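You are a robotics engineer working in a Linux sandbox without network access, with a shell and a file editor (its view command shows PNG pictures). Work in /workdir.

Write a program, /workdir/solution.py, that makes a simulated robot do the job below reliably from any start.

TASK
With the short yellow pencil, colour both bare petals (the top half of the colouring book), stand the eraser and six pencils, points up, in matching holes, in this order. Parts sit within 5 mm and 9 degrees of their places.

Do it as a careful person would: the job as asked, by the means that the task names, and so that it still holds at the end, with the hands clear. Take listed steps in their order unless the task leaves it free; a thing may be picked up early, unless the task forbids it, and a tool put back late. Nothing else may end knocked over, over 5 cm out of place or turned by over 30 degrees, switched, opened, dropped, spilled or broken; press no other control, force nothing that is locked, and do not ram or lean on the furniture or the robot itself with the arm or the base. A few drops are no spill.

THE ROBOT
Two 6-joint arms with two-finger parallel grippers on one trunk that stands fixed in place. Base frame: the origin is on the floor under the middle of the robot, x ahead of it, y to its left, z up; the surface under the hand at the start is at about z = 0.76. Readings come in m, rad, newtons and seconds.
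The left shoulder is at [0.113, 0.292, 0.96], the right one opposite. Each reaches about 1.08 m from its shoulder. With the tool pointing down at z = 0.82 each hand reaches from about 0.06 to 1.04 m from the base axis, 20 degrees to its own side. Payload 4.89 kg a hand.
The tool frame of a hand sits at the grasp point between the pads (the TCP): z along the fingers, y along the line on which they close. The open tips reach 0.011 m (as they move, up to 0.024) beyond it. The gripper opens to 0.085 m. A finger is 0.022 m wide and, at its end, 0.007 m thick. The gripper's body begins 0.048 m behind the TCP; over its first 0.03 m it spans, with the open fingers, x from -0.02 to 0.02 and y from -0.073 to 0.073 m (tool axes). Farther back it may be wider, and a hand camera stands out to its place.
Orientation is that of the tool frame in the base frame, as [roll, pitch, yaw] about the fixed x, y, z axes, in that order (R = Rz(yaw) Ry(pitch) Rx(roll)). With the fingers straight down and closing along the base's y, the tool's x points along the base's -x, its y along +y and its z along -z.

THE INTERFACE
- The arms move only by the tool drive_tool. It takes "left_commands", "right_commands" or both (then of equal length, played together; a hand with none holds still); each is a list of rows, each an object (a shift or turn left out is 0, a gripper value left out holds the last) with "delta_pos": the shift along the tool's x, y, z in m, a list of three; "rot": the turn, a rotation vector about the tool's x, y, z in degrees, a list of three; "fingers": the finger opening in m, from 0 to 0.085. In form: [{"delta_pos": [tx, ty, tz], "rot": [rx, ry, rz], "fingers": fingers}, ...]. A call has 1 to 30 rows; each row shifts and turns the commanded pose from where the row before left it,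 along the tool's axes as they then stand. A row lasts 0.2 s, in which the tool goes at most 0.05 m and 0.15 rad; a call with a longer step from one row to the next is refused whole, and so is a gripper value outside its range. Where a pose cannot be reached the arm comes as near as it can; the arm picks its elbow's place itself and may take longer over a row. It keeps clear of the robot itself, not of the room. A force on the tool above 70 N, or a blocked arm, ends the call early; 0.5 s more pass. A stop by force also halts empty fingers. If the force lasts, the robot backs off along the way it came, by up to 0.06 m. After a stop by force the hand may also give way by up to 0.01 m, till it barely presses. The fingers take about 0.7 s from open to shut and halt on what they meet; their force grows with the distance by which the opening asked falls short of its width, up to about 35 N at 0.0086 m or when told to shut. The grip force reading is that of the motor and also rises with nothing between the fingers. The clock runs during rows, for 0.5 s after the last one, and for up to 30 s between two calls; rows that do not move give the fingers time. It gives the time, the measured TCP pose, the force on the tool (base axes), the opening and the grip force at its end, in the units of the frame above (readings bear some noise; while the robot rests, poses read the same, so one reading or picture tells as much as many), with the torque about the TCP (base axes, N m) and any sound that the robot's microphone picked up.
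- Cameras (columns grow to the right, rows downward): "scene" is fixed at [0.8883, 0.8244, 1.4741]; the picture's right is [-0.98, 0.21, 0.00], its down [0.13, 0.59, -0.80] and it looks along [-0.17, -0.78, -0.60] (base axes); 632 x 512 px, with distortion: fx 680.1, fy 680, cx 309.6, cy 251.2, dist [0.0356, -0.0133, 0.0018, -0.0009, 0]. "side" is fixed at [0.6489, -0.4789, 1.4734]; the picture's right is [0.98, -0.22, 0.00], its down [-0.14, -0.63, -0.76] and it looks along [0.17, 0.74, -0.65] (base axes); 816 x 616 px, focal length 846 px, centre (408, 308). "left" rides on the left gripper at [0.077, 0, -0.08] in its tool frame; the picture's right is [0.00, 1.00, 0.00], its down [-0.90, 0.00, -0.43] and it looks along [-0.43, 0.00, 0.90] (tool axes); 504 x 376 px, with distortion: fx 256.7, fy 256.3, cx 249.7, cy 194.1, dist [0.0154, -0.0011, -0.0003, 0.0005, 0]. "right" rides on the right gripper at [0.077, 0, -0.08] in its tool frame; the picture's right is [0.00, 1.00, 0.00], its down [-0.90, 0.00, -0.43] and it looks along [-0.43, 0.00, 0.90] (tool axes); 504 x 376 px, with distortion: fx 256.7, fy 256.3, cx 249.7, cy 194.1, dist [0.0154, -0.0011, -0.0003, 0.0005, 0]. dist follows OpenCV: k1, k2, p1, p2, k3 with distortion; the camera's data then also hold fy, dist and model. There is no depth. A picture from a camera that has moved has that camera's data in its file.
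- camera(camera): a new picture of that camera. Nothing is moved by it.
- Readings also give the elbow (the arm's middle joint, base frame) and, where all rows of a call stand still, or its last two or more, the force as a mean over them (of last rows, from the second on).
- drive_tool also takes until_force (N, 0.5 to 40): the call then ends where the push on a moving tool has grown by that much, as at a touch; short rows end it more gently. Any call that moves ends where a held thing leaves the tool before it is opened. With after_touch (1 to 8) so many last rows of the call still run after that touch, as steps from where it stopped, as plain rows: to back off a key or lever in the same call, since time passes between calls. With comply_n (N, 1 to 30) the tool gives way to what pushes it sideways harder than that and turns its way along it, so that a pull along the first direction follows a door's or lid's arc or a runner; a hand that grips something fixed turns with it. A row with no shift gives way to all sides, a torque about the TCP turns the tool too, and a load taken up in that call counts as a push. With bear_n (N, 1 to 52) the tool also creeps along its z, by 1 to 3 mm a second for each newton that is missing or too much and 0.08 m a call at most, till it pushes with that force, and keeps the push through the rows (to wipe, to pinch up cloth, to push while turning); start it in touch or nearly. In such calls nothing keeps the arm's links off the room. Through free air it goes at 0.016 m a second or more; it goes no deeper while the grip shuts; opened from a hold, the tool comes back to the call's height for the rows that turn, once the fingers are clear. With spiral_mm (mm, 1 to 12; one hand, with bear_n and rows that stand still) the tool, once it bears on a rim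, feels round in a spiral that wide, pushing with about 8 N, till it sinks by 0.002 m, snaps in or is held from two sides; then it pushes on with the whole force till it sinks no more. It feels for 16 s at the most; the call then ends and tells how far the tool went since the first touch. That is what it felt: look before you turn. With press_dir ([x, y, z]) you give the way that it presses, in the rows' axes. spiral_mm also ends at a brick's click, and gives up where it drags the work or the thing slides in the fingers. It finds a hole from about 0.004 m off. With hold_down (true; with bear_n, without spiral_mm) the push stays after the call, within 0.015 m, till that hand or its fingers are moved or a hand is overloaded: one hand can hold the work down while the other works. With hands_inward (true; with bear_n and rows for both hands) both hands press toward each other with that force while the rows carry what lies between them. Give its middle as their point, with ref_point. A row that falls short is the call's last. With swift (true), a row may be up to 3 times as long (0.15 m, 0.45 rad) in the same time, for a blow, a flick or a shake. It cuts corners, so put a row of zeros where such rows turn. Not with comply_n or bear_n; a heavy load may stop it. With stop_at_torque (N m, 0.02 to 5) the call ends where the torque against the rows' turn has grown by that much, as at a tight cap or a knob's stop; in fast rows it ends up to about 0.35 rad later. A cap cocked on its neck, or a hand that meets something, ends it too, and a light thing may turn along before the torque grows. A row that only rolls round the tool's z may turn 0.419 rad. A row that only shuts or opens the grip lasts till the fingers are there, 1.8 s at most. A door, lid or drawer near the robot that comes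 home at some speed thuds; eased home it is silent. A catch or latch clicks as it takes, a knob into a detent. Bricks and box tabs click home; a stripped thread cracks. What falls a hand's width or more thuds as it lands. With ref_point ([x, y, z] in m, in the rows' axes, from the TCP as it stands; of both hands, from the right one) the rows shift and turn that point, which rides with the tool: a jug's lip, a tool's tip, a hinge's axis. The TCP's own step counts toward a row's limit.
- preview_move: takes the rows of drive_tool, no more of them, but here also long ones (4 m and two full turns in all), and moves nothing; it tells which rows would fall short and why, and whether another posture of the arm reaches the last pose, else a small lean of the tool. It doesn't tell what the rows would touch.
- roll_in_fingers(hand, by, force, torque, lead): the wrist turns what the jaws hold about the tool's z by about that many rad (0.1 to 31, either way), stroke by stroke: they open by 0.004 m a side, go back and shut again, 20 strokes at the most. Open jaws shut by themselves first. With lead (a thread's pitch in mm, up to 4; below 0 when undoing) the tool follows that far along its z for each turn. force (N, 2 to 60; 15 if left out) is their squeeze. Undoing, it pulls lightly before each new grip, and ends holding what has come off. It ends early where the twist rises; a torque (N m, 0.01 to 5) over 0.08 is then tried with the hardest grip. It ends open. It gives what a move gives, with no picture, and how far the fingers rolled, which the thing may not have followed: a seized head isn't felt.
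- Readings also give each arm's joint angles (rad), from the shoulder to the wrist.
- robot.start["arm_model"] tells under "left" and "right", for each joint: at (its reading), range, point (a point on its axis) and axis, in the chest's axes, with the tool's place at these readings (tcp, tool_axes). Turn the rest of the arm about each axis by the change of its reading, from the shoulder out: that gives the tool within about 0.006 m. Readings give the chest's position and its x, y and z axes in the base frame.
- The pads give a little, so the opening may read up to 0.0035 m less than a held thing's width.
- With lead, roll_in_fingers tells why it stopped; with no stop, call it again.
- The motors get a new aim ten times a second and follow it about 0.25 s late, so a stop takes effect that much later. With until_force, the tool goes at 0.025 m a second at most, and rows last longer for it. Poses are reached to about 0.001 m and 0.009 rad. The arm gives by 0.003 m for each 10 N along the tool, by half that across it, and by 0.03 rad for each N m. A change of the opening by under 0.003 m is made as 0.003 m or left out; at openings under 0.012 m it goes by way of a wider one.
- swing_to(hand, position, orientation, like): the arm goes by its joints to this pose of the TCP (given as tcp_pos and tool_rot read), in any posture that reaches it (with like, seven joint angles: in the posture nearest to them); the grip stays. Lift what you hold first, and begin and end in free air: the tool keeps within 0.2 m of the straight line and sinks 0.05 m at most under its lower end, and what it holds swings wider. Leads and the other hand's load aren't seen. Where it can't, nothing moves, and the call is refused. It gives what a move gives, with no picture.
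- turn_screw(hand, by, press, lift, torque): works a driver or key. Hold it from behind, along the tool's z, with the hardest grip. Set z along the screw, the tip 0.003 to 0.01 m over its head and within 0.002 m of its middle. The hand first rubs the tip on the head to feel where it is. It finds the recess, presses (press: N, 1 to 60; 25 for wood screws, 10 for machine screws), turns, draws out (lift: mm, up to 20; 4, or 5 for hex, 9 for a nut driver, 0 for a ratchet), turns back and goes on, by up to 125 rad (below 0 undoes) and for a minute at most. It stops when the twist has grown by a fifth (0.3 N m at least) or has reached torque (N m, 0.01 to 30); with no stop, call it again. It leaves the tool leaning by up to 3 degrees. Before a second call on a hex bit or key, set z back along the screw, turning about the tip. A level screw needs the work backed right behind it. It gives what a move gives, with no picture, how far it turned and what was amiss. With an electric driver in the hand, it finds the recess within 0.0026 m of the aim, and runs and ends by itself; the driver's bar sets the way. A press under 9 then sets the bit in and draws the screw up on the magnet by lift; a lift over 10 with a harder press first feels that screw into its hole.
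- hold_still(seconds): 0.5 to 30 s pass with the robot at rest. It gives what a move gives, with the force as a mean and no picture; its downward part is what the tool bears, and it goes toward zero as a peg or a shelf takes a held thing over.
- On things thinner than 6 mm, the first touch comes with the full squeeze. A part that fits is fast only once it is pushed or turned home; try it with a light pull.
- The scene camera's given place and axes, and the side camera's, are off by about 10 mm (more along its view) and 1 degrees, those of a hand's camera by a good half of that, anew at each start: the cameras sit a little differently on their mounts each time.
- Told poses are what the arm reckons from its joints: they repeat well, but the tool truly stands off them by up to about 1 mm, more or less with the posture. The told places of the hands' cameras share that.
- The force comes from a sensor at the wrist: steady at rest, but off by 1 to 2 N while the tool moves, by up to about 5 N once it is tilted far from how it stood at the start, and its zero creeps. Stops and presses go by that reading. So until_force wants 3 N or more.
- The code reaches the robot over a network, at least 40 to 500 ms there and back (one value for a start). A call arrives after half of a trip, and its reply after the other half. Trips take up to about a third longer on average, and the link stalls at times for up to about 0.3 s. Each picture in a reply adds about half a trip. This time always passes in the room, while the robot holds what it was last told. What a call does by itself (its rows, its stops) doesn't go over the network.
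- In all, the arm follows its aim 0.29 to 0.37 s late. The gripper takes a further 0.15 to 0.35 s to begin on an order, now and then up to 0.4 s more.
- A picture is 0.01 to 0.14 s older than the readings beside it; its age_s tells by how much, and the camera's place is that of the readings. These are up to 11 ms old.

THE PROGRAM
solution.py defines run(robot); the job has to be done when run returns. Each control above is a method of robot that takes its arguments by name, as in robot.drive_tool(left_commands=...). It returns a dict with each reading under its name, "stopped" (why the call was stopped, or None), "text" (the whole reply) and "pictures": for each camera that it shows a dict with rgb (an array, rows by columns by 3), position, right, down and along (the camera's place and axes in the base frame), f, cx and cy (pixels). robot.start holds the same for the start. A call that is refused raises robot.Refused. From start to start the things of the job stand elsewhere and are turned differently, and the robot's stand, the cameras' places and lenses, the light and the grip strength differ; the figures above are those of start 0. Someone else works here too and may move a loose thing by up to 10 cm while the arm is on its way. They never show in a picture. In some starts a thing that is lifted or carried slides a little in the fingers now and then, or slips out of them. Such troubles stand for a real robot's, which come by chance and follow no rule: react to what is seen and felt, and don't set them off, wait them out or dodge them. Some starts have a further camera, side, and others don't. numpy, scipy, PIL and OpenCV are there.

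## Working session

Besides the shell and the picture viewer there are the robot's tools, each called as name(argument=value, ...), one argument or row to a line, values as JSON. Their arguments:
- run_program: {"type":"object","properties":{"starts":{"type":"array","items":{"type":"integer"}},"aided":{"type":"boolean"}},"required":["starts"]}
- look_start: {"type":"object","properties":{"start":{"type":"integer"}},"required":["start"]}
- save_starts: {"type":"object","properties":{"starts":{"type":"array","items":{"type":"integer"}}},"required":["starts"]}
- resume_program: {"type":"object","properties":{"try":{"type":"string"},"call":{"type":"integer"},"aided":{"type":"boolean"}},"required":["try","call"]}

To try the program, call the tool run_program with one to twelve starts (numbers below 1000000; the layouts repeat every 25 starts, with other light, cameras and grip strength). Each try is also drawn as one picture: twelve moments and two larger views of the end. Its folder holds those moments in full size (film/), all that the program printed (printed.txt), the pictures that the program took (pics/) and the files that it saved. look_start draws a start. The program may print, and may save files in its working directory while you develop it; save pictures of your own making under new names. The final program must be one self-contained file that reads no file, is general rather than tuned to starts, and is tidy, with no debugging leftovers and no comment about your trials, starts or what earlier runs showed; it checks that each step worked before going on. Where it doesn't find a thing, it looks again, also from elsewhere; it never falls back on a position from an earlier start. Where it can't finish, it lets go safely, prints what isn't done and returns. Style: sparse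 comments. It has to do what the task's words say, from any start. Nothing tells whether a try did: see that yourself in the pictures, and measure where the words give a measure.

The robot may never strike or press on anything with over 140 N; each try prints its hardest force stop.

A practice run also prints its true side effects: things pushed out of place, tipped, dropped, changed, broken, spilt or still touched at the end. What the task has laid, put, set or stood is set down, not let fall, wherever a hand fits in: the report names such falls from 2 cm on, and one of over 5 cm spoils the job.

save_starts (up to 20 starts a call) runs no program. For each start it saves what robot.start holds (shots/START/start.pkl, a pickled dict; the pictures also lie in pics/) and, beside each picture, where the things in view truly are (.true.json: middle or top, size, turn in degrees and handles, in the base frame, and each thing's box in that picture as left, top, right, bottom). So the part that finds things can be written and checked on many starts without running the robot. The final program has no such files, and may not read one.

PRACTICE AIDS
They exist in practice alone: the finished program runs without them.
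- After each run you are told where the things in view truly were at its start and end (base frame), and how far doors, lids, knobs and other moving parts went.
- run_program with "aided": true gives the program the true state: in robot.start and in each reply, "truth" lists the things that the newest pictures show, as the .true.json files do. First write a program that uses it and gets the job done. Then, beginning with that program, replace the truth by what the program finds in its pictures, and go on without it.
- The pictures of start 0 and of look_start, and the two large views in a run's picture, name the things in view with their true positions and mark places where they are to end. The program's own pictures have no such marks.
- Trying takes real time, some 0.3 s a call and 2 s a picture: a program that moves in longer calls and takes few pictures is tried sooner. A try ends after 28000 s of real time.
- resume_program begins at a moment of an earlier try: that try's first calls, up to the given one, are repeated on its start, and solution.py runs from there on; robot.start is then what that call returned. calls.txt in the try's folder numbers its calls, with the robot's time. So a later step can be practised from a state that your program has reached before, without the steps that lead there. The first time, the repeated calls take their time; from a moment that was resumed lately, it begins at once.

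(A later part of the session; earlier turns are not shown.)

run_program(
  starts=[0],
)

```text
start 0: the program ran to its end; ended at 22 s after 21 calls; force stops 0; side effects: none; picture: runs/003_start0/film.png
truly, at the start (base frame, m): short yellow pencil middle [0.868, 0.254, 0.763], turned 178.0 degrees; top half of the colouring book middle [0.896, -0.031, 0.764], turned to -0.0 degrees (shut 0.0, open 178.0); white eraser middle [0.926, 0.187, 0.766], turned -119.0 degrees; short red pencil middle [0.775, 0.155, 0.763], turned -15.0 degrees; short green pencil middle [0.906, 0.133, 0.763], turned -179.0 degrees; short blue pencil middle [0.835, 0.212, 0.763], turned -6.0 degrees; short grey pencil middle [0.665, 0.207, 0.763], turned -112.0 degrees; worn orange pencil middle [0.733, 0.116, 0.763], turned 4.0 degrees; rubber stamp middle [0.81, 0.59, 0.798], turned -82.0 degrees; pencil tin lid middle [0.823, 0.39, 0.778], turned to -0.0 degrees (shut 0.0, open 112.0); blue pencil tin middle [0.825, 0.39, 0.768], turned -90.0 degrees; pearl hair pin middle [0.793, -0.252, 0.763], turned -20.0 degrees; sharpener switch middle [0.842, -0.372, 0.87], slid to 0.0 (shut 0.0, open 0.016); electric pencil sharpener middle [0.815, -0.38, 0.812], turned -90.0 degrees; shavings drawer middle [0.797, -0.38, 0.784], slid to 0.0 (shut 0.0, open 0.042); pearl hair pin middle [0.882, -0.161, 0.763], turned -90.0 degrees
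truly, at the end (base frame, m): short yellow pencil middle [0.868, 0.254, 0.763], turned 178.0 degrees; top half of the colouring book middle [0.896, -0.031, 0.764], turned to -0.0 degrees (shut 0.0, open 178.0); white eraser middle [0.926, 0.187, 0.766], turned -119.0 degrees; short red pencil middle [0.775, 0.155, 0.763], turned -15.0 degrees; short green pencil middle [0.906, 0.133, 0.763], turned -179.0 degrees; short blue pencil middle [0.835, 0.212, 0.763], turned -6.0 degrees; short grey pencil middle [0.665, 0.207, 0.763], turned -112.0 degrees; worn orange pencil middle [0.733, 0.116, 0.763], turned 4.0 degrees; colouring book middle [0.894, -0.014, 0.761], turned -90.0 degrees; red fabric rose middle [0.932, -0.189, 0.783], turned -90.0 degrees; white rose arrangement middle [0.977, 0.049, 0.807], turned -90.0 degrees; pink daisy tin middle [0.987, 0.049, 0.792], turned -90.0 degrees; pearl hair pin middle [0.882, -0.161, 0.763], turned -90.0 degrees; white fabric blossom middle [0.892, -0.231, 0.769], turned -90.0 degrees; fabric rose posy middle [1.058, -0.159, 0.782], turned -89.0 degrees; ink pad lid middle [1.168, -0.11, 0.776], turned to -0.0 degrees (shut 0.0, open 112.0)
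truly, parts that move: top half of the colouring book turns from 0 (shut) to 178 (open) degrees: -0 at the start, -0 to -0 on the way, -0 at the end; pencil tin lid turns from 0 (shut) to 112 (open) degrees: -0 at the start, -0 to -0 on the way, -0 at the end; sharpener switch slides from 0 (shut) to 16 (open) mm: 0 at the start, 0 to 0 on the way, 0 at the end; shavings drawer slides from 0 (shut) to 42 (open) mm: 0 at the start, 0 to 0 on the way, 0 at the end; ink pad lid turns from 0 (shut) to 112 (open) degrees: -0 at the start, -0 to -0 on the way, -0 at the end
width: 0.0851
right_grasp_force: 0.0
right_joint angles: [0.26, 0.119, 0.0, 1.693, 1.812, 1.571, 0.26]
right_elbow: [0.106, -0.4, 1.3819]
left joints allow a turn about the tool's z of: [3.142, -2.793]
chest position: [-0.0001, -0.0, 0.96]
chest axes: [[1.0, -0.0002, 0.0], [0.0002, 1.0, 0.0001], [0.0, -0.0001, 1.0]]
pic left 0.6612014770507812 ['stopped', 'text', 'taken', 'pictures']
go [0.85, 0.15, 0.95] [0.8503, 0.1505, 0.9503] None [] 1.6750578880310059
pic left 1.117504596710205 ['stopped', 'text', 'taken', 'pictures']
go [0.96, 0.2, 0.87] [0.9601, 0.1999, 0.8699] None [] 1.6357226371765137
pic left 0.803333044052124 ['stopped', 'text', 'taken', 'pictures']
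pic scene 1.0001533031463623 ['stopped', 'text', 'taken', 'pictures']
pic side 0.8917100429534912 ['stopped', 'text', 'taken', 'pictures']
go [0.97, 0.24, 0.86] [0.9702, 0.2408, 0.8604] None [] 1.5568621158599854
pic left 0.5893030166625977 ['stopped', 'text', 'taken', 'pictures']
pic scene 1.0035927295684814 ['stopped', 'text', 'taken', 'pictures']
pic side 0.8922622203826904 ['stopped', 'text', 'taken', 'pictures']
go [0.95, 0.15, 0.9] [0.9494, 0.149, 0.8995] None [] 1.741281509399414
pic left 0.6916296482086182 ['stopped', 'text', 'taken', 'pictures']
go [0.7, 0.35, 1.0] [0.6998, 0.3488, 0.9993] None [] 2.2088866233825684
go [0.85, -0.1, 0.9] [0.8503, -0.1002, 0.9005] None [] 2.3537700176239014
pic right 0.5884051322937012 ['stopped', 'text', 'taken', 'pictures']
go [0.945, -0.06, 0.8] [0.9445, -0.0601, 0.8005] None [] 1.319734811782837
pic right 0.6255593299865723 ['stopped', 'text', 'taken', 'pictures']
pic scene 0.8417837619781494 ['stopped', 'text', 'taken', 'pictures']
pic side 0.8542511463165283 ['stopped', 'text', 'taken', 'pictures']
time: 20.9
left_tcp_pos: [0.6998, 0.349, 0.9993]
left_tool_rot: [3.14, 0.0, 3.14]
left_contact_force: [0.2, -0.3, -0.4]
left_moment: [0.03, 0.04, -0.01]
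left_width: 0.0851
left_grasp_force: 0.1
left_joint angles: [-0.098, 0.374, 0.0, 1.494, 1.866, 1.573, -0.099]
left_elbow: [0.215, 0.4278, 1.356]
right_tcp_pos: [0.9445, -0.0601, 0.8005]
right_tool_rot: [-3.14, 0.26, 3.142]
right_contact_force: [0.2, -0.2, 0.0]
right_moment: [0.0, 0.01, 0.01]
right_width: 0.0851
right_grasp_force: 0.0
right_joint angles: [0.264, 1.272, 0.0, 0.492, 2.016, 1.639, 0.255]
right_elbow: [0.45, -0.3078, 1.085]
right joints allow a turn about the tool's z of: [2.793, -3.316]
chest position: [-0.0001, 0.0002, 0.96]
chest axes: [[1.0, 0.0, 0.0], [0.0, 1.0, -0.0001], [0.0, 0.0001, 1.0]]
```

```bash
cd /workdir; ls -R runs/003_start0; cat runs/003_start0/calls.txt; python3 -c "
import pickle,cv2,numpy as np
L=pickle.load(open('runs/003_start0/log.pkl','rb'))
ims=[cv2.resize(q['pictures'][c]['rgb'][:,:,::-1],None,fx=2,fy=2,interpolation=cv2.INTER_CUBIC) for c,q,r in L if c in('left','right')]
print(L[0][1]['text'],L[0][1]['taken'])
cv2.imwrite('v/a.png',np.vstack([np.hstack(ims[0:2]),np.hstack(ims[2:4])]))
cv2.imwrite('v/b.png',np.vstack([np.hstack(ims[4:6]),np.hstack([ims[6],ims[6]*0])]))
"
```

```text
runs/003_start0:
calls.txt
film
film.png
log.pkl
pics
printed.txt
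solution.py

runs/003_start0/film:
00_0s.png
01_5s.png
02_5s.png
03_8s.png
04_8s.png
05_11s.png
06_11s.png
07_16s.png
08_16s.png
09_21s.png
10_21s.png
11_22s.png

runs/003_start0/pics:
000_left.json
000_left.png
000_right.json
000_right.png
000_scene.json
000_scene.png
000_side.json
000_side.png
002_left.json
002_left.png
005_left.json
005_left.png
007_left.json
007_left.png
008_scene.json
008_scene.png
009_side.json
009_side.png
011_left.json
011_left.png
012_scene.json
012_scene.png
013_side.json
013_side.png
015_left.json
015_left.png
019_right.json
019_right.png
021_right.json
021_right.png
022_scene.json
022_scene.png
023_side.json
023_side.png
1 2.8 s drive_tool
2 3.1 s camera
3 5.2 s drive_tool
4 5.4 s camera
5 7.2 s drive_tool
6 7.5 s camera
7 7.9 s camera
8 8.2 s camera
9 10.2 s drive_tool
10 10.4 s camera
11 10.7 s camera
12 11.1 s camera
13 13.1 s drive_tool
14 13.4 s camera
15 16.2 s drive_tool
16 18.9 s drive_tool
17 19.1 s camera
18 20.9 s drive_tool
19 21.1 s camera
20 21.5 s camera
21 21.8 s camera
taken 
```

View /workdir/v/a.png

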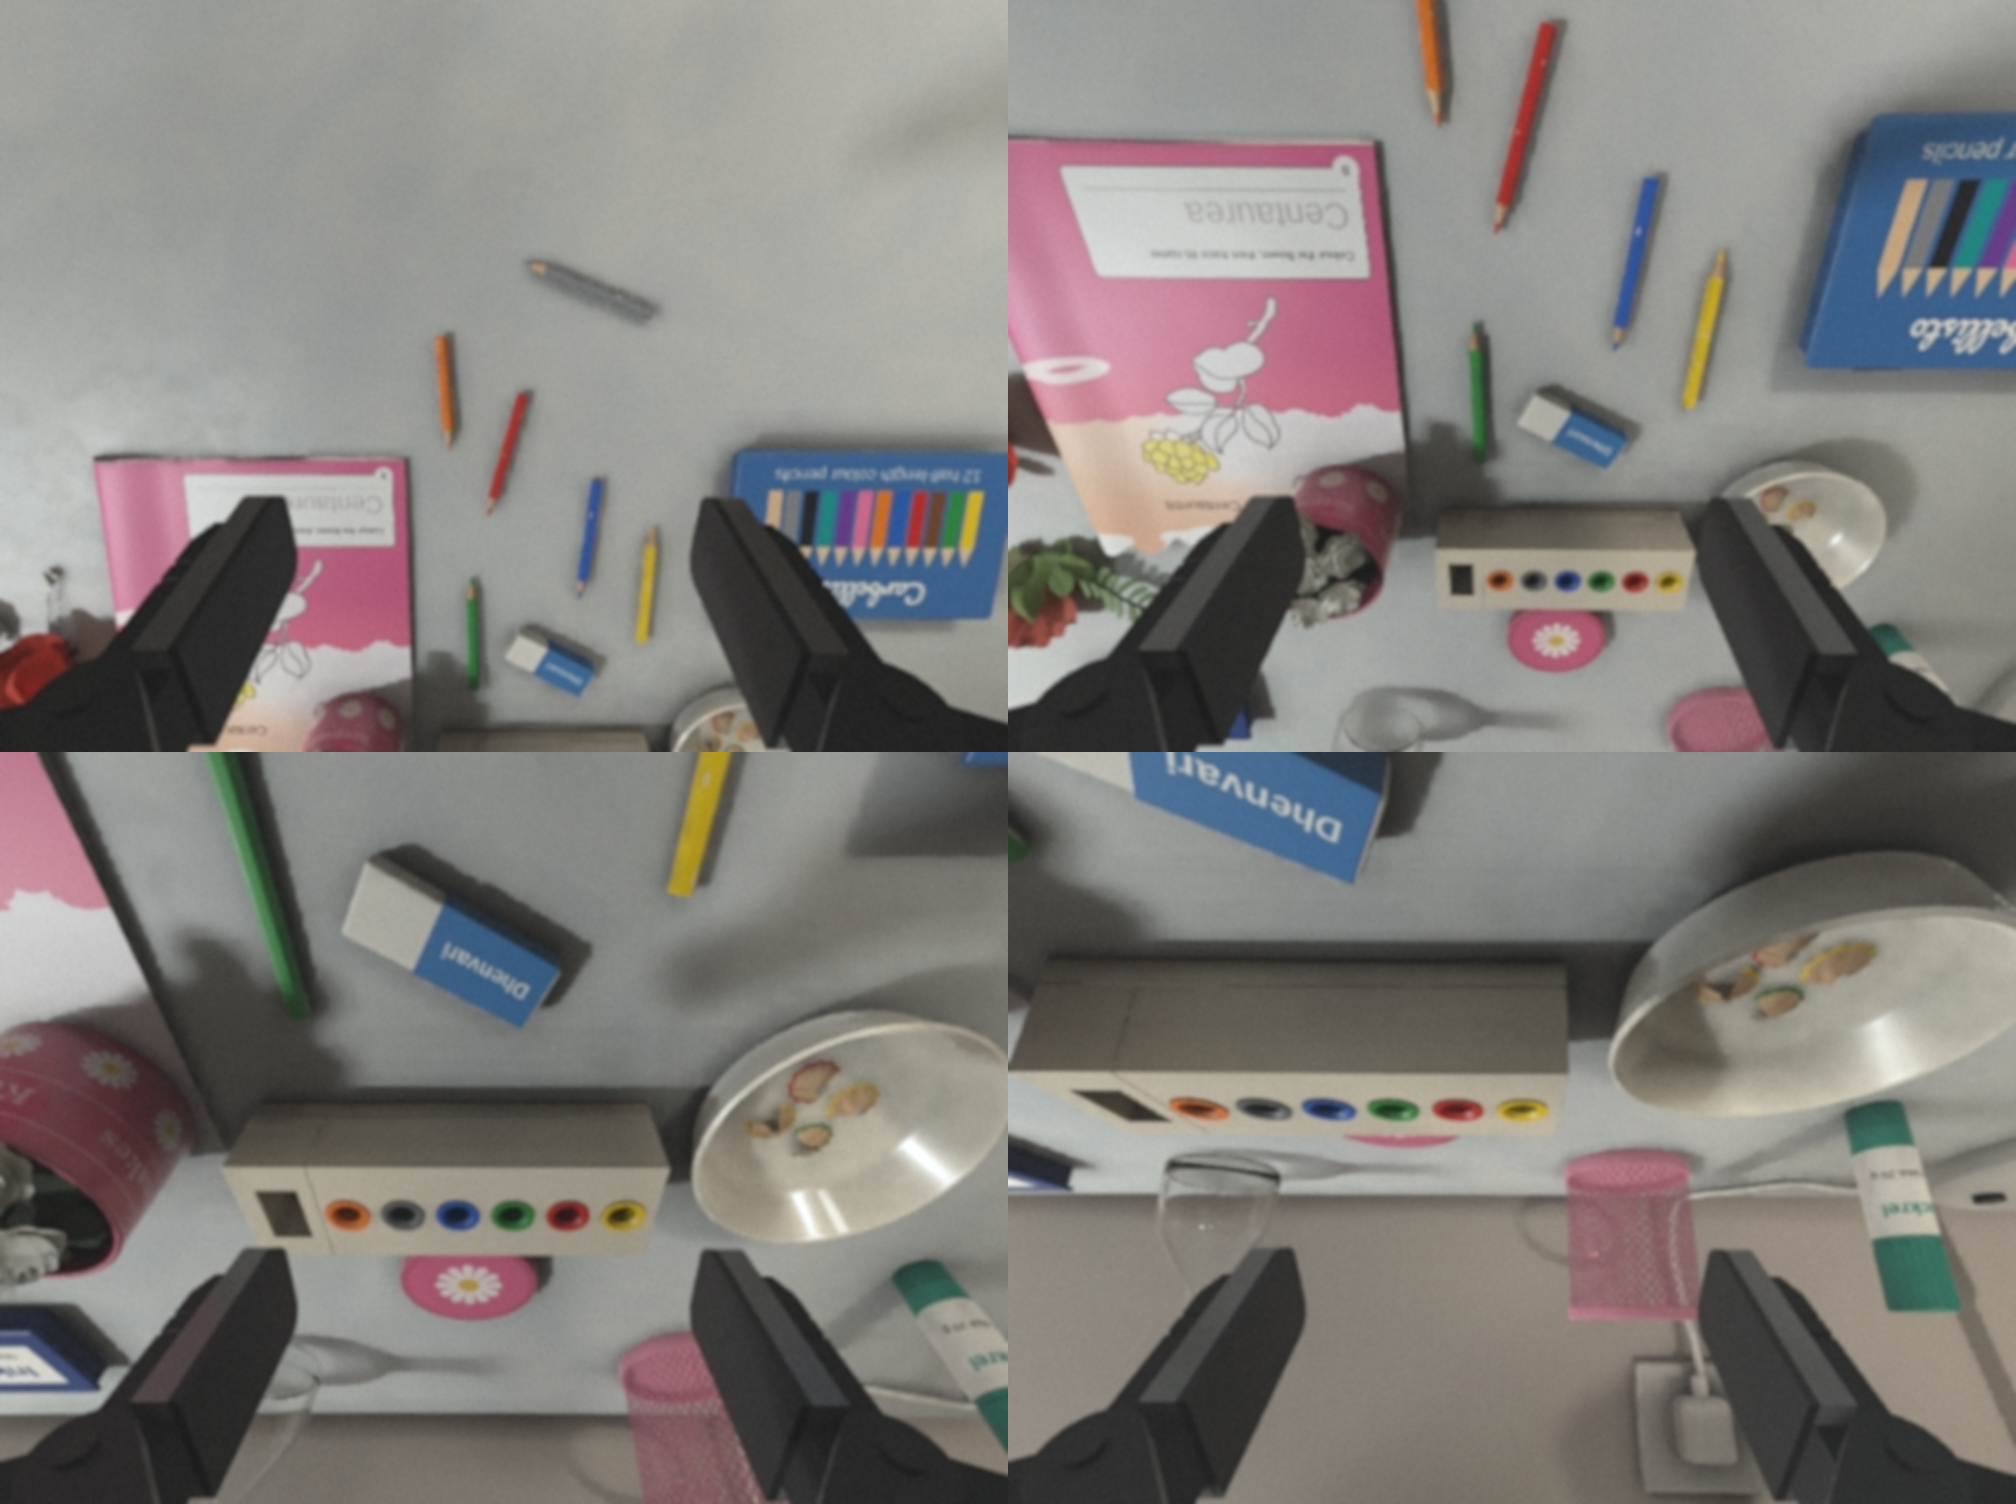

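View /workdir/v/b.png

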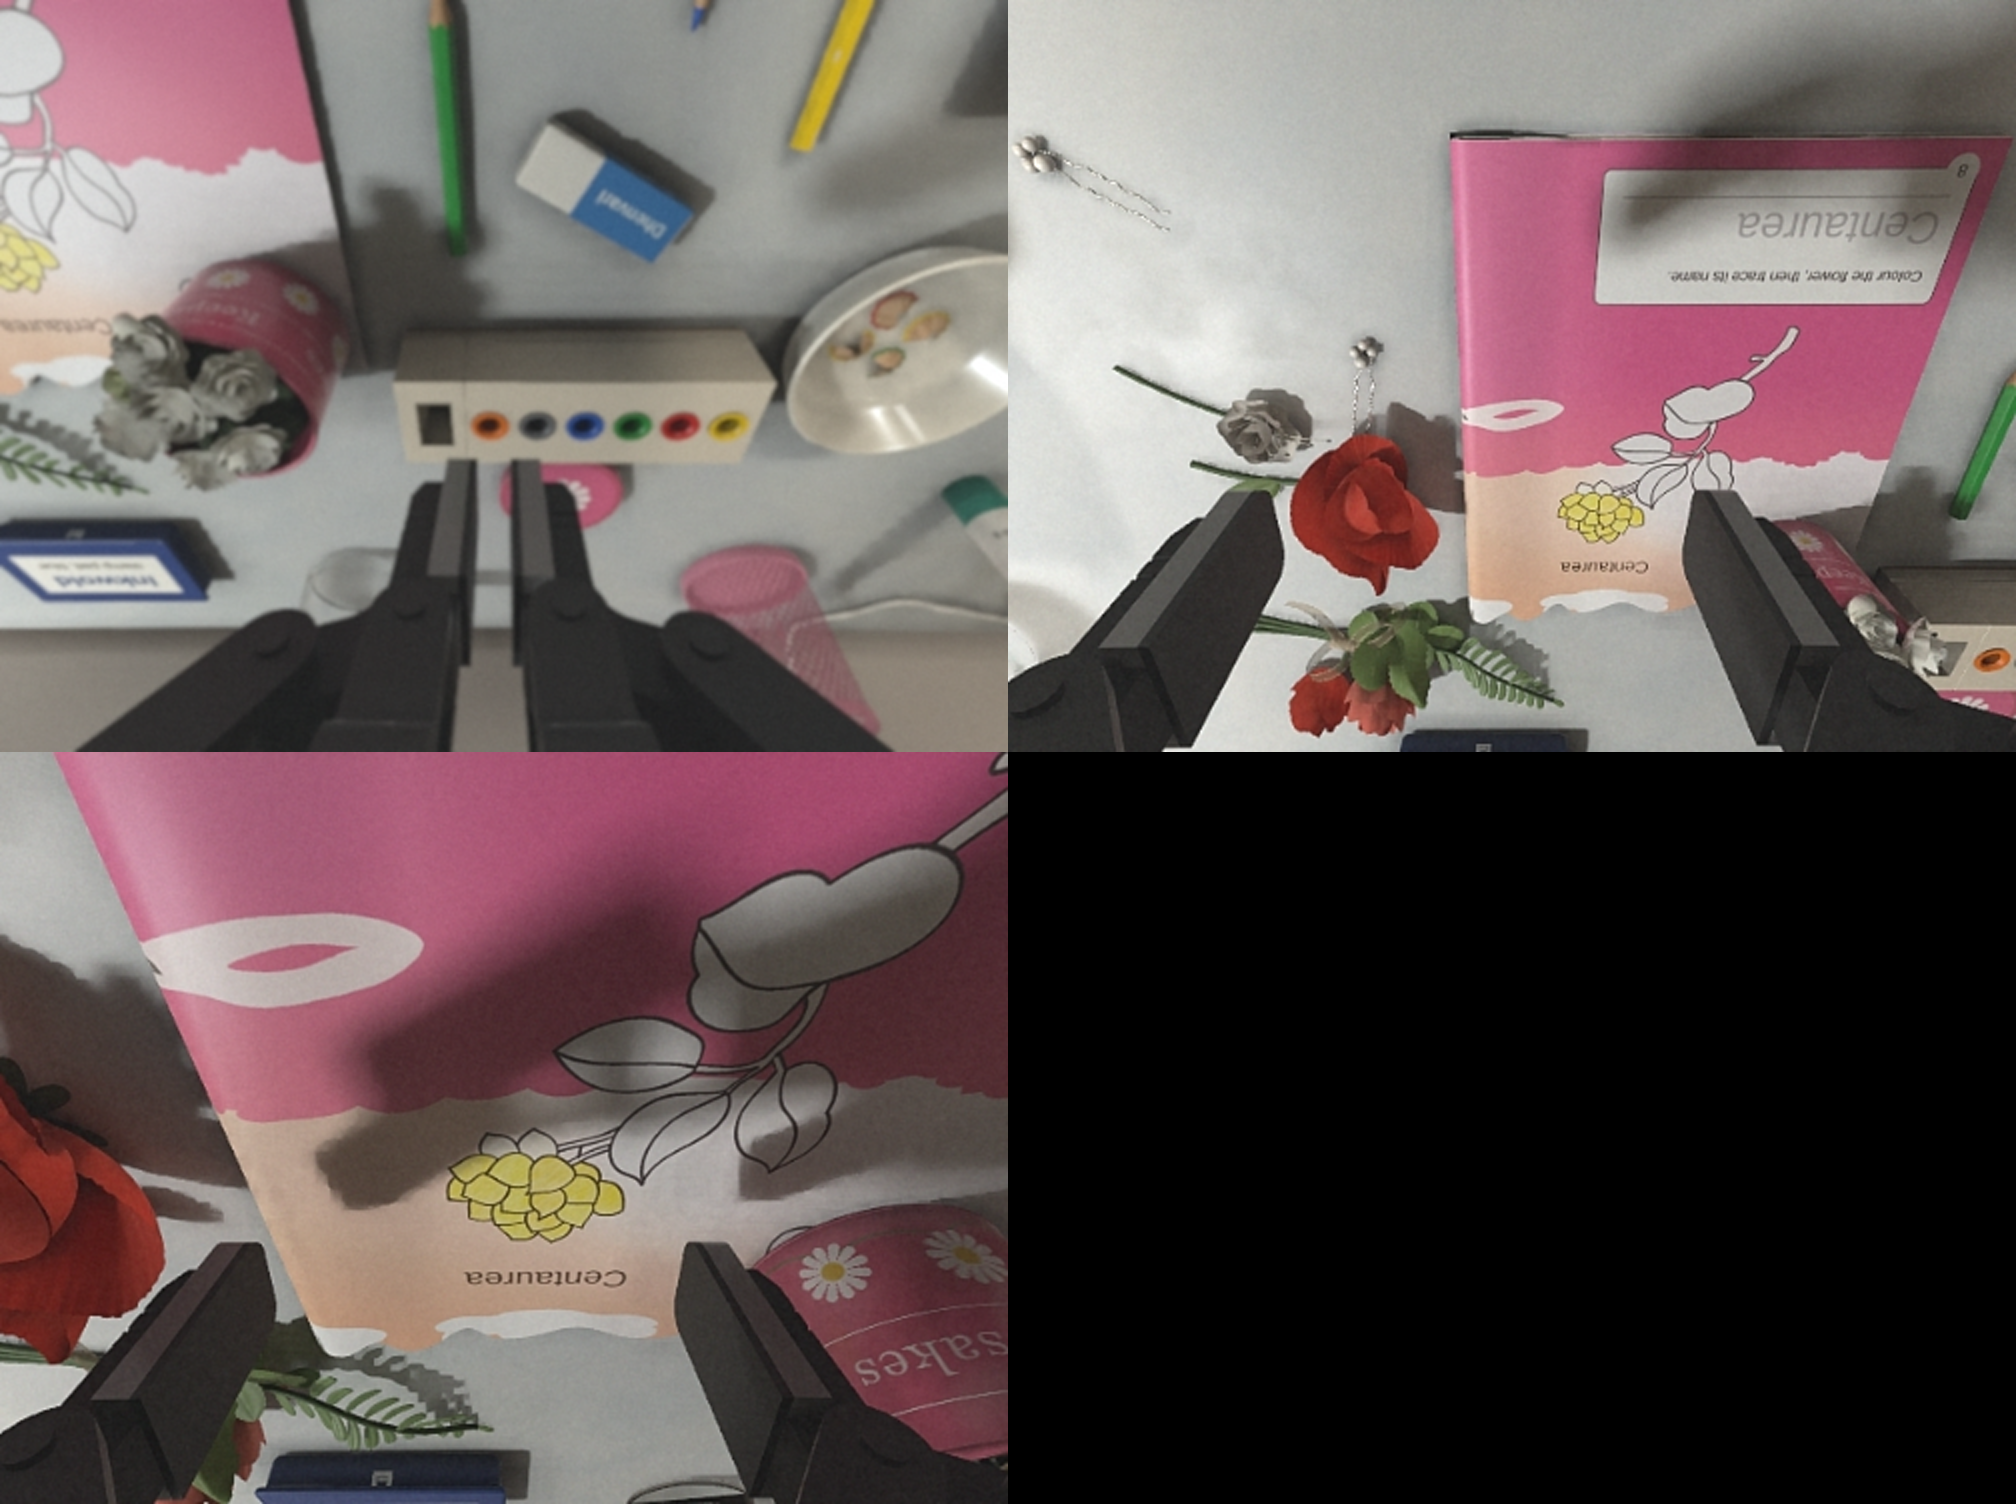

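View /workdir/runs/003_start0/film.png

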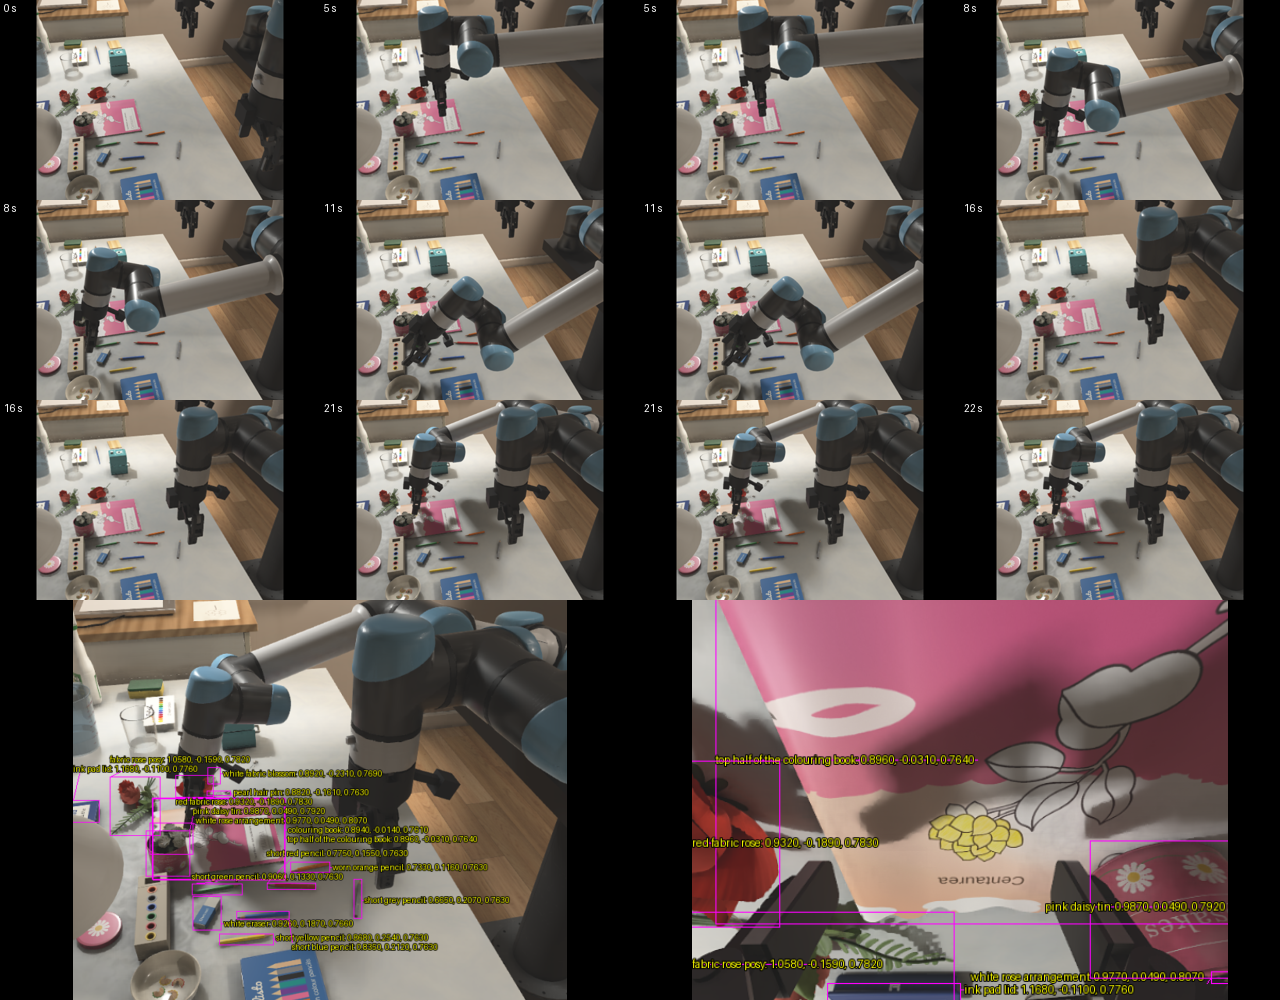

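look_start(
  start=7,
)

```text
time: 0.0
left_tcp_pos: [0.5867, 0.3952, 1.0259]
left_tool_rot: [3.141, 0.0, -3.142]
left_contact_force: [0.0, 0.0, 0.0]
left_moment: [0.0, 0.0, 0.0]
left_width: 0.0853
left_grasp_force: 0.0
left_joint angles: [-0.211, 0.084, 0.0, 1.787, 1.869, 1.571, -0.211]
left_elbow: [0.096, 0.4213, 1.3841]
right_tcp_pos: [0.5552, -0.0799, 1.0512]
right_tool_rot: [3.142, 0.0, 3.139]
right_contact_force: [0.0, 0.0, 0.0]
right_moment: [0.0, 0.0, 0.0]
right_width: 0.0853
right_grasp_force: 0.0
right_joint angles: [0.377, 0.243, 0.0, 1.532, 1.775, 1.571, 0.379]
right_elbow: [0.1521, -0.376, 1.3729]
chest position: [-0.0, 0.0001, 0.9599]
chest axes: [[1.0, -0.0002, 0.0], [0.0002, 1.0, 0.0], [0.0, 0.0, 1.0]]
pictures: runs/004_start7/pics/000_scene.png, runs/004_start7/pics/000_right.png, runs/004_start7/pics/000_left.png, runs/004_start7/pics/000_side.png
```

```bash
cd /workdir; cat runs/003_start0/printed.txt | head -40; python3 -c "
import cv2,numpy as np
a=cv2.imread('runs/003_start0/pics/012_scene.png');b=cv2.imread('runs/003_start0/pics/013_side.png')
cv2.imwrite('v/a.png',cv2.resize(np.hstack([cv2.copyMakeBorder(a,0,104,0,0,0),b]),None,fx=1.35,fy=1.35,interpolation=cv2.INTER_CUBIC))
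"
```

```text
go [0.72, 0.15, 1.0] [0.7195, 0.1501, 0.9998] None [] 2.197420597076416
time: 2.8
left_tcp_pos: [0.7195, 0.1501, 0.9998]
left_tool_rot: [3.137, -0.262, -3.141]
left_contact_force: [0.3, 0.1, -0.6]
left_moment: [-0.03, 0.06, 0.0]
left_width: 0.0851
left_grasp_force: 0.1
left_joint angles: [0.185, 0.695, 0.0, 0.946, 1.382, 1.529, 0.178]
left_elbow: [0.3262, 0.3629, 1.2869]
right_tcp_pos: [0.5388, -0.1542, 1.0468]
right_tool_rot: [3.14, 0.002, -3.141]
right_contact_force: [-0.4, -0.1, 0.3]
right_moment: [0.0, -0.05, -0.01]
right_width: 0.0851
right_grasp_force: 0.0
right_joint angles: [0.26, 0.119, 0.0, 1.693, 1.812, 1.571, 0.26]
right_elbow: [0.106, -0.4, 1.3819]
left joints allow a turn about the tool's z of: [3.142, -2.793]
chest position: [-0.0001, -0.0, 0.96]
chest axes: [[1.0, -0.0002, 0.0], [0.0002, 1.0, 0.0001], [0.0, -0.0001, 1.0]]
pic left 0.6612014770507812 ['stopped', 'text', 'taken', 'pictures']
go [0.85, 0.15, 0.95] [0.8503, 0.1505, 0.9503] None [] 1.6750578880310059
pic left 1.117504596710205 ['stopped', 'text', 'taken', 'pictures']
go [0.96, 0.2, 0.87] [0.9601, 0.1999, 0.8699] None [] 1.6357226371765137
pic left 0.803333044052124 ['stopped', 'text', 'taken', 'pictures']
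pic scene 1.0001533031463623 ['stopped', 'text', 'taken', 'pictures']
pic side 0.8917100429534912 ['stopped', 'text', 'taken', 'pictures']
go [0.97, 0.24, 0.86] [0.9702, 0.2408, 0.8604] None [] 1.5568621158599854
pic left 0.5893030166625977 ['stopped', 'text', 'taken', 'pictures']
pic scene 1.0035927295684814 ['stopped', 'text', 'taken', 'pictures']
pic side 0.8922622203826904 ['stopped', 'text', 'taken', 'pictures']
go [0.95, 0.15, 0.9] [0.9494, 0.149, 0.8995] None [] 1.741281509399414
pic left 0.6916296482086182 ['stopped', 'text', 'taken', 'pictures']
go [0.7, 0.35, 1.0] [0.6998, 0.3488, 0.9993] None [] 2.2088866233825684
go [0.85, -0.1, 0.9] [0.8503, -0.1002, 0.9005] None [] 2.3537700176239014
pic right 0.5884051322937012 ['stopped', 'text', 'taken', 'pictures']
go [0.945, -0.06, 0.8] [0.9445, -0.0601, 0.8005] None [] 1.319734811782837
pic right 0.6255593299865723 ['stopped', 'text', 'taken', 'pictures']
pic scene 0.8417837619781494 ['stopped', 'text', 'taken', 'pictures']
```

View /workdir/v/a.png

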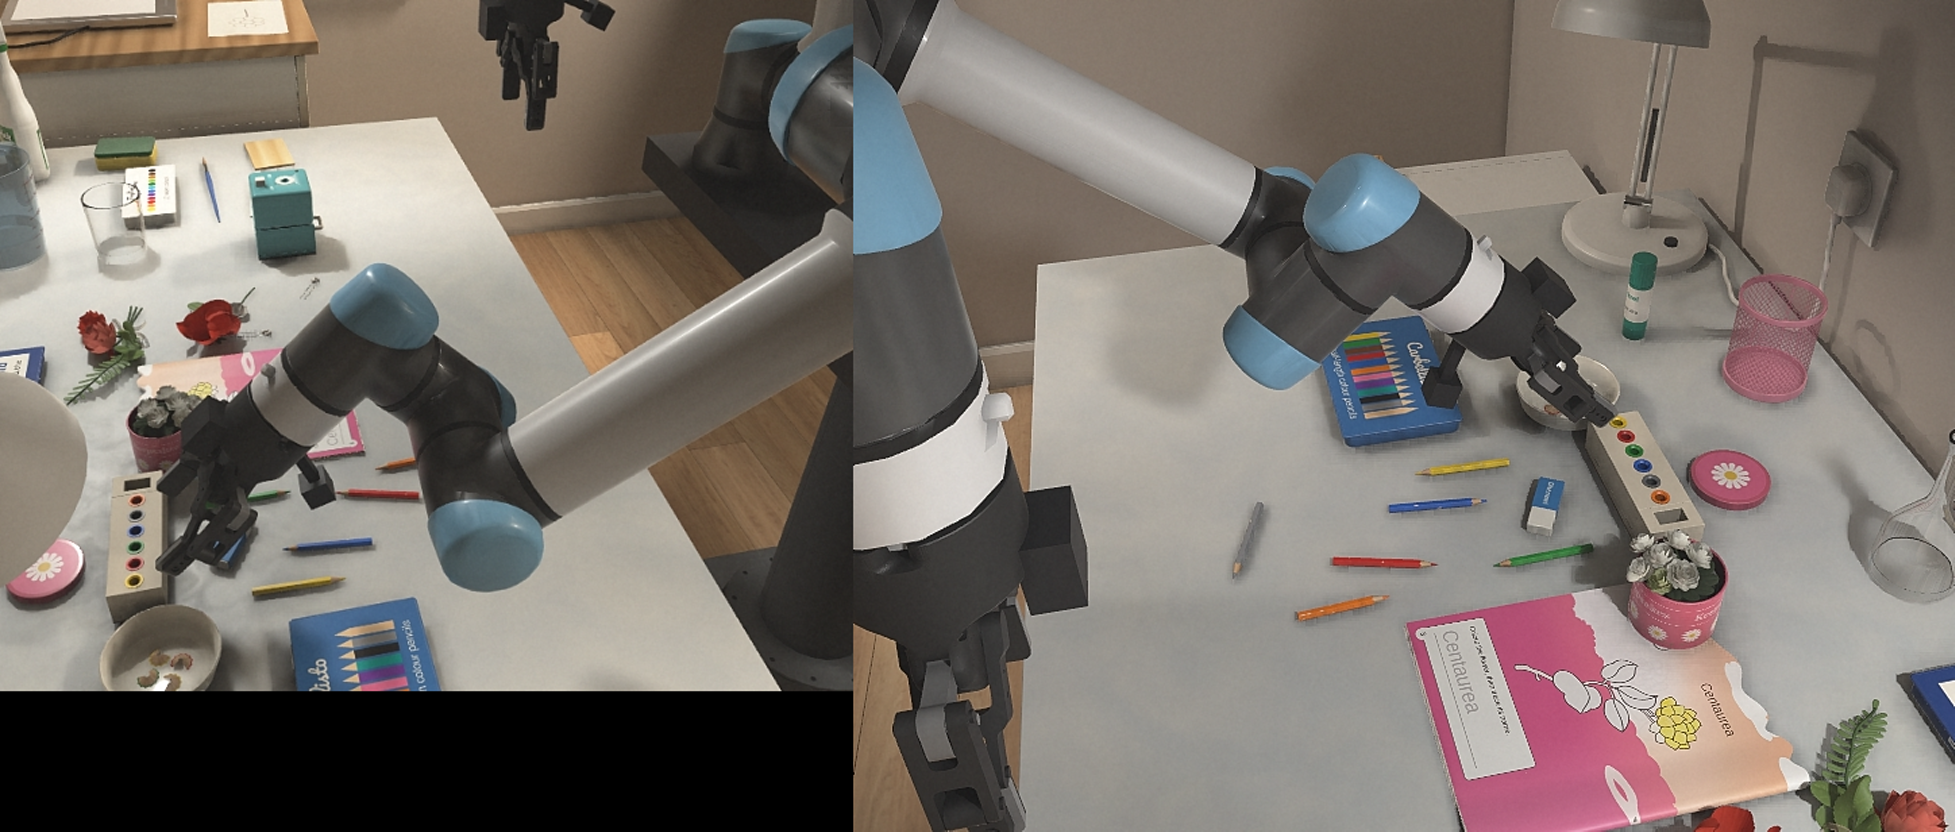

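View /workdir/runs/004_start7/pics/000_scene.png

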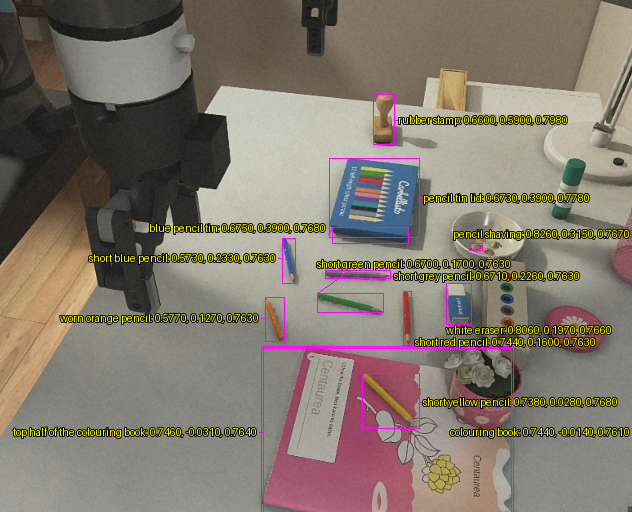

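```bash
cd /workdir; mkdir -p src; cat > src/explib.py <<'EOF'
import numpy as np, pickle, time
from scipy.spatial.transform import Rotation as Rot
np.set_printoptions(precision=4,suppress=True,linewidth=150)
def pose(r,h):
    return np.array(r[h+'_tcp_pos']), Rot.from_euler('xyz',r[h+'_tool_rot']).as_matrix()
def rows_to(p0,R0,p1,R1,f=None,step=0.04):
    rv=Rot.from_matrix(R0.T@R1).as_rotvec()
    n=max(1,int(np.ceil(max(np.linalg.norm(p1-p0)/step,np.linalg.norm(rv)/0.13))))
    out=[];R=R0
    for i in range(n):
        row={'delta_pos':(R.T@(p1-p0)/n).tolist(),'rot':np.degrees(rv/n).tolist()}
        if f is not None: row['fingers']=f
        out.append(row); R=R@Rot.from_rotvec(rv/n).as_matrix()
    return out
def ori(yaw,tilt,roll=0):
    return (Rot.from_euler('z',yaw,degrees=True)*Rot.from_euler('y',-tilt,degrees=True)).as_matrix()@np.diag([-1.,1,-1])@Rot.from_euler('z',roll,degrees=True).as_matrix()
class X:
    def __init__(s,robot):
        s.robot=robot; s.r=robot.start; s.log=[]
    def go(s,h,p,R,f=None,step=0.04,wait=0,**kw):
        rows=rows_to(*pose(s.r,h),np.array(p,float),R,f,step)+[{}]*wait
        for i in range(0,len(rows),30):
            s.r=s.robot.drive_tool(**{h+'_commands':rows[i:i+30]},**kw)
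        s.show(h,p,R)
    def show(s,h,p=None,R=None):
        q,Q=pose(s.r,h)
        print('t%.1f'%s.r['time'],h,q,'' if p is None else 'err %s %s'%(np.round((q-p)*1e3,1),np.round(Rot.from_matrix(Q@R.T).as_rotvec()*1e3,1)),'F',s.r[h+'_contact_force'],'M',s.r[h+'_moment'],'w',s.r[h+'_width'],s.r[h+'_grasp_force'],s.r['stopped'])
    def drive(s,h,rows,**kw):
        s.r=s.robot.drive_tool(**{h+'_commands':rows},**kw); s.show(h)
    def pic(s,c):
        q=s.robot.camera(camera=c); s.log.append((c,dict(q),dict(s.r))); return q
    def truth(s,name,c='scene'):
        q=s.pic(c)
        t=[t for t in q['truth'] if name in t['name']] if not isinstance(q['truth'],dict) else [t for t in q['truth']['things'] if name in t['name']]
        print(t)
        return t[0] if t else None
    def save(s):
        pickle.dump(s.log,open('log.pkl','wb'))
EOF
cat > src/e2.py <<'EOF'
def run(robot):
    x=X(robot)
    x.go('left',[0.65,0.3,1.0],ori(0,0),0.02)
    x.drive('left',[{}]*3)
    x.drive('left',[{}]*3)
    for i in range(4): x.drive('left',[{'delta_pos':[0.0005,0,0]}])
    for i in range(4): x.drive('left',[{'delta_pos':[-0.0005,0,0]}])
    for i in range(4): x.drive('left',[{'delta_pos':[0,0.0005,0]}])
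    for i in range(4): x.drive('left',[{'delta_pos':[0,0,0.0005]}])
    x.go('left',[0.65,0.3,1.0],ori(0,0))
    x.go('left',[0.65,0.3,1.0],ori(0,0))
    x.go('right',[0.65,0.05,1.12],ori(90,45),0.085)
    x.pic('right'); x.pic('scene')
    x.go('left',[0.65,0.3,1.0],ori(0,0),0.008,wait=2); x.pic('right')
    x.go('left',[0.65,0.3,1.0],ori(0,0),0.085,wait=3); x.pic('right')
    x.go('left',[0.65,0.3,1.0],ori(90,0),0.085); x.pic('right')
    x.go('left',[0.65,0.3,1.0],ori(90,0),0.02,wait=3); x.pic('right')
    x.go('left',[0.65,0.3,1.0],ori(0,0),0.02,wait=3)
    x.go('right',[0.55,-0.2,1.1],ori(0,0),0.085)
    for f in (0.0,0.008,0.02,0.04,0.06,0.085):
        x.go('left',[0.62,0.42,0.80],ori(0,0),f,wait=4); x.pic('left')
        x.go('left',[0.62,0.42,0.76],ori(0,0),until_force=4,step=0.002)
        x.r=robot.hold_still(seconds=0.5); x.show('left')
    x.go('left',[0.62,0.42,0.82],ori(0,0),0.02,wait=2)
    x.go('left',[0.62,0.42,0.81],ori(0,-45),0.02,wait=2);x.pic('scene');x.pic('side')
    x.go('left',[0.62,0.42,0.76],ori(0,-45),until_force=4,step=0.002);x.pic('scene');x.pic('side');x.pic('left')
    x.go('left',[0.62,0.42,0.85],ori(0,-45),0.02,wait=2)
    x.save()
EOF
cat src/explib.py src/e2.py > solution.py
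```

```text
(no output)
```

run_program(
  starts=[0],
)

```text
start 0: the program ran to its end; ended at 100 s after 67 calls; force stops 0; side effects: none; picture: runs/005_start0/film.png
truly, at the start (base frame, m): short yellow pencil middle [0.868, 0.254, 0.763], turned 178.0 degrees; top half of the colouring book middle [0.896, -0.031, 0.764], turned to -0.0 degrees (shut 0.0, open 178.0); white eraser middle [0.926, 0.187, 0.766], turned -119.0 degrees; short red pencil middle [0.775, 0.155, 0.763], turned -15.0 degrees; short green pencil middle [0.906, 0.133, 0.763], turned -179.0 degrees; short blue pencil middle [0.835, 0.212, 0.763], turned -6.0 degrees; short grey pencil middle [0.665, 0.207, 0.763], turned -112.0 degrees; worn orange pencil middle [0.733, 0.116, 0.763], turned 4.0 degrees; rubber stamp middle [0.81, 0.59, 0.798], turned -82.0 degrees; pencil tin lid middle [0.823, 0.39, 0.778], turned to -0.0 degrees (shut 0.0, open 112.0); blue pencil tin middle [0.825, 0.39, 0.768], turned -90.0 degrees; pearl hair pin middle [0.793, -0.252, 0.763], turned -20.0 degrees; sharpener switch middle [0.842, -0.372, 0.87], slid to 0.0 (shut 0.0, open 0.016); electric pencil sharpener middle [0.815, -0.38, 0.812], turned -90.0 degrees; shavings drawer middle [0.797, -0.38, 0.784], slid to 0.0 (shut 0.0, open 0.042); pearl hair pin middle [0.882, -0.161, 0.763], turned -90.0 degrees
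truly, at the end (base frame, m): short yellow pencil middle [0.868, 0.254, 0.763], turned 178.0 degrees; top half of the colouring book middle [0.896, -0.031, 0.764], turned to -0.0 degrees (shut 0.0, open 178.0); white eraser middle [0.926, 0.187, 0.766], turned -119.0 degrees; short red pencil middle [0.775, 0.155, 0.763], turned -15.0 degrees; short green pencil middle [0.906, 0.133, 0.763], turned -179.0 degrees; short blue pencil middle [0.835, 0.212, 0.763], turned -6.0 degrees; short grey pencil middle [0.665, 0.207, 0.763], turned -112.0 degrees; worn orange pencil middle [0.733, 0.116, 0.763], turned 4.0 degrees; pencil tin lid middle [0.823, 0.39, 0.778], turned to -0.0 degrees (shut 0.0, open 112.0); blue pencil tin middle [0.825, 0.39, 0.768], turned -90.0 degrees; rubber stamp middle [0.81, 0.59, 0.798], turned -82.0 degrees; pencil shaving middle [0.976, 0.315, 0.767], turned 120.0 degrees; pencil shaving middle [0.985, 0.334, 0.767], turned 50.0 degrees; white dish middle [0.99, 0.32, 0.774], turned -90.0 degrees; pencil shaving middle [0.995, 0.306, 0.767], turned -90.0 degrees; pencil shaving middle [1.004, 0.324, 0.767], turned -20.0 degrees
truly, parts that move: top half of the colouring book turns from 0 (shut) to 178 (open) degrees: -0 at the start, -0 to -0 on the way, -0 at the end; pencil tin lid turns from 0 (shut) to 112 (open) degrees: -0 at the start, -0 to -0 on the way, -0 at the end; sharpener switch slides from 0 (shut) to 16 (open) mm: 0 at the start, 0 to 0 on the way, 0 at the end; shavings drawer slides from 0 (shut) to 42 (open) mm: 0 at the start, 0 to 0 on the way, 0 at the end
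] M [-0.03, 0.03, 0.0] w 0.0198 0.0 stopped in row 10 (left hand): the force on the tool changed by as much as was asked; the commanded pose now lies on the row's line, as far along as the tool got
t66.9 left [0.6201 0.4197 0.7844]  F [0.1, 0.0, 0.4] M [0.0, 0.04, 0.0] w 0.0198 0.1 None
t68.7 left [0.6198 0.4209 0.7999] err [-0.2  0.9 -0.1] [ 5.6 -6.  -3.6] F [-0.1, 0.2, -0.6] M [-0.02, -0.02, 0.0] w 0.04 0.0 None
t71.9 left [0.6196 0.4198 0.7828] err [-0.4 -0.2 22.8] [-1.6 -2.   5.6] F [0.1, 0.1, 1.0] M [0.0, 0.05, 0.01] w 0.04 0.8 stopped in row 11 (left hand): the force on the tool changed by as much as was asked; the commanded pose now lies on the row's line, as far along as the tool got
t73.2 left [0.6196 0.4198 0.7828]  F [0.6, 0.0, 0.3] M [0.0, 0.11, 0.01] w 0.04 0.0 None
t75.0 left [0.6197 0.4196 0.7998] err [-0.3 -0.4 -0.2] [-1.6 -2.  -3.6] F [0.1, -0.4, -0.6] M [0.06, 0.01, -0.01] w 0.0602 0.1 None
t78.6 left [0.6199 0.4196 0.7793] err [-0.1 -0.4 19.3] [-1.6 -2.  -3.6] F [0.3, 0.1, 0.6] M [-0.02, 0.02, 0.0] w 0.0602 0.0 stopped in row 13 (left hand): the force on the tool changed by as much as was asked; the commanded pose now lies on the row's line, as far along as the tool got
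t79.8 left [0.6199 0.4196 0.7794]  F [0.0, 0.0, 0.3] M [0.0, 0.02, 0.01] w 0.0602 0.0 None
t81.7 left [0.6198 0.42   0.8   ] err [-0.2  0.   0. ] [-0.6  5.   3.6] F [0.3, 0.3, -0.7] M [-0.03, 0.04, -0.01] w 0.0848 0.1 None
t86.2 left [0.6202 0.4204 0.7711] err [ 0.2  0.4 11.1] [-0.6  4.   3.6] F [0.3, -0.3, 0.3] M [0.04, 0.03, 0.01] w 0.0851 0.3 stopped in row 17 (left hand): the force on the tool changed by as much as was asked; the commanded pose now lies on the row's line, as far along as the tool got
t87.5 left [0.6201 0.4204 0.7712]  F [0.4, -0.4, 0.4] M [0.05, 0.06, 0.01] w 0.0848 0.1 None
t89.8 left [0.6193 0.4198 0.8198] err [-0.7 -0.2 -0.2] [ 1.6 -5.  -0.6] F [-0.1, 0.0, -0.7] M [0.01, -0.01, -0.02] w 0.0198 0.1 None
t92.5 left [0.6208 0.4197 0.8102] err [ 0.8 -0.3  0.2] [-0.3  1.6 -3.3] F [-0.3, -1.6, 0.3] M [0.15, -0.03, -0.17] w 0.0198 0.0 None
t97.1 left [0.6195 0.4203 0.7853] err [-0.5  0.3 25.3] [-0.3  1.6 -3.3] F [-0.2, -1.4, 1.1] M [0.13, -0.04, -0.15] w 0.0198 0.0 stopped in row 16 (left hand): the force on the tool changed by as much as was asked; the commanded pose now lies on the row's line, as far along as the tool got
t99.8 left [0.6199 0.4189 0.8501] err [-0.1 -1.1  0.1] [ 0.4 -0.4  5.2] F [-0.5, -1.9, -0.6] M [0.19, 0.03, -0.22] w 0.0198 0.0 None
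```

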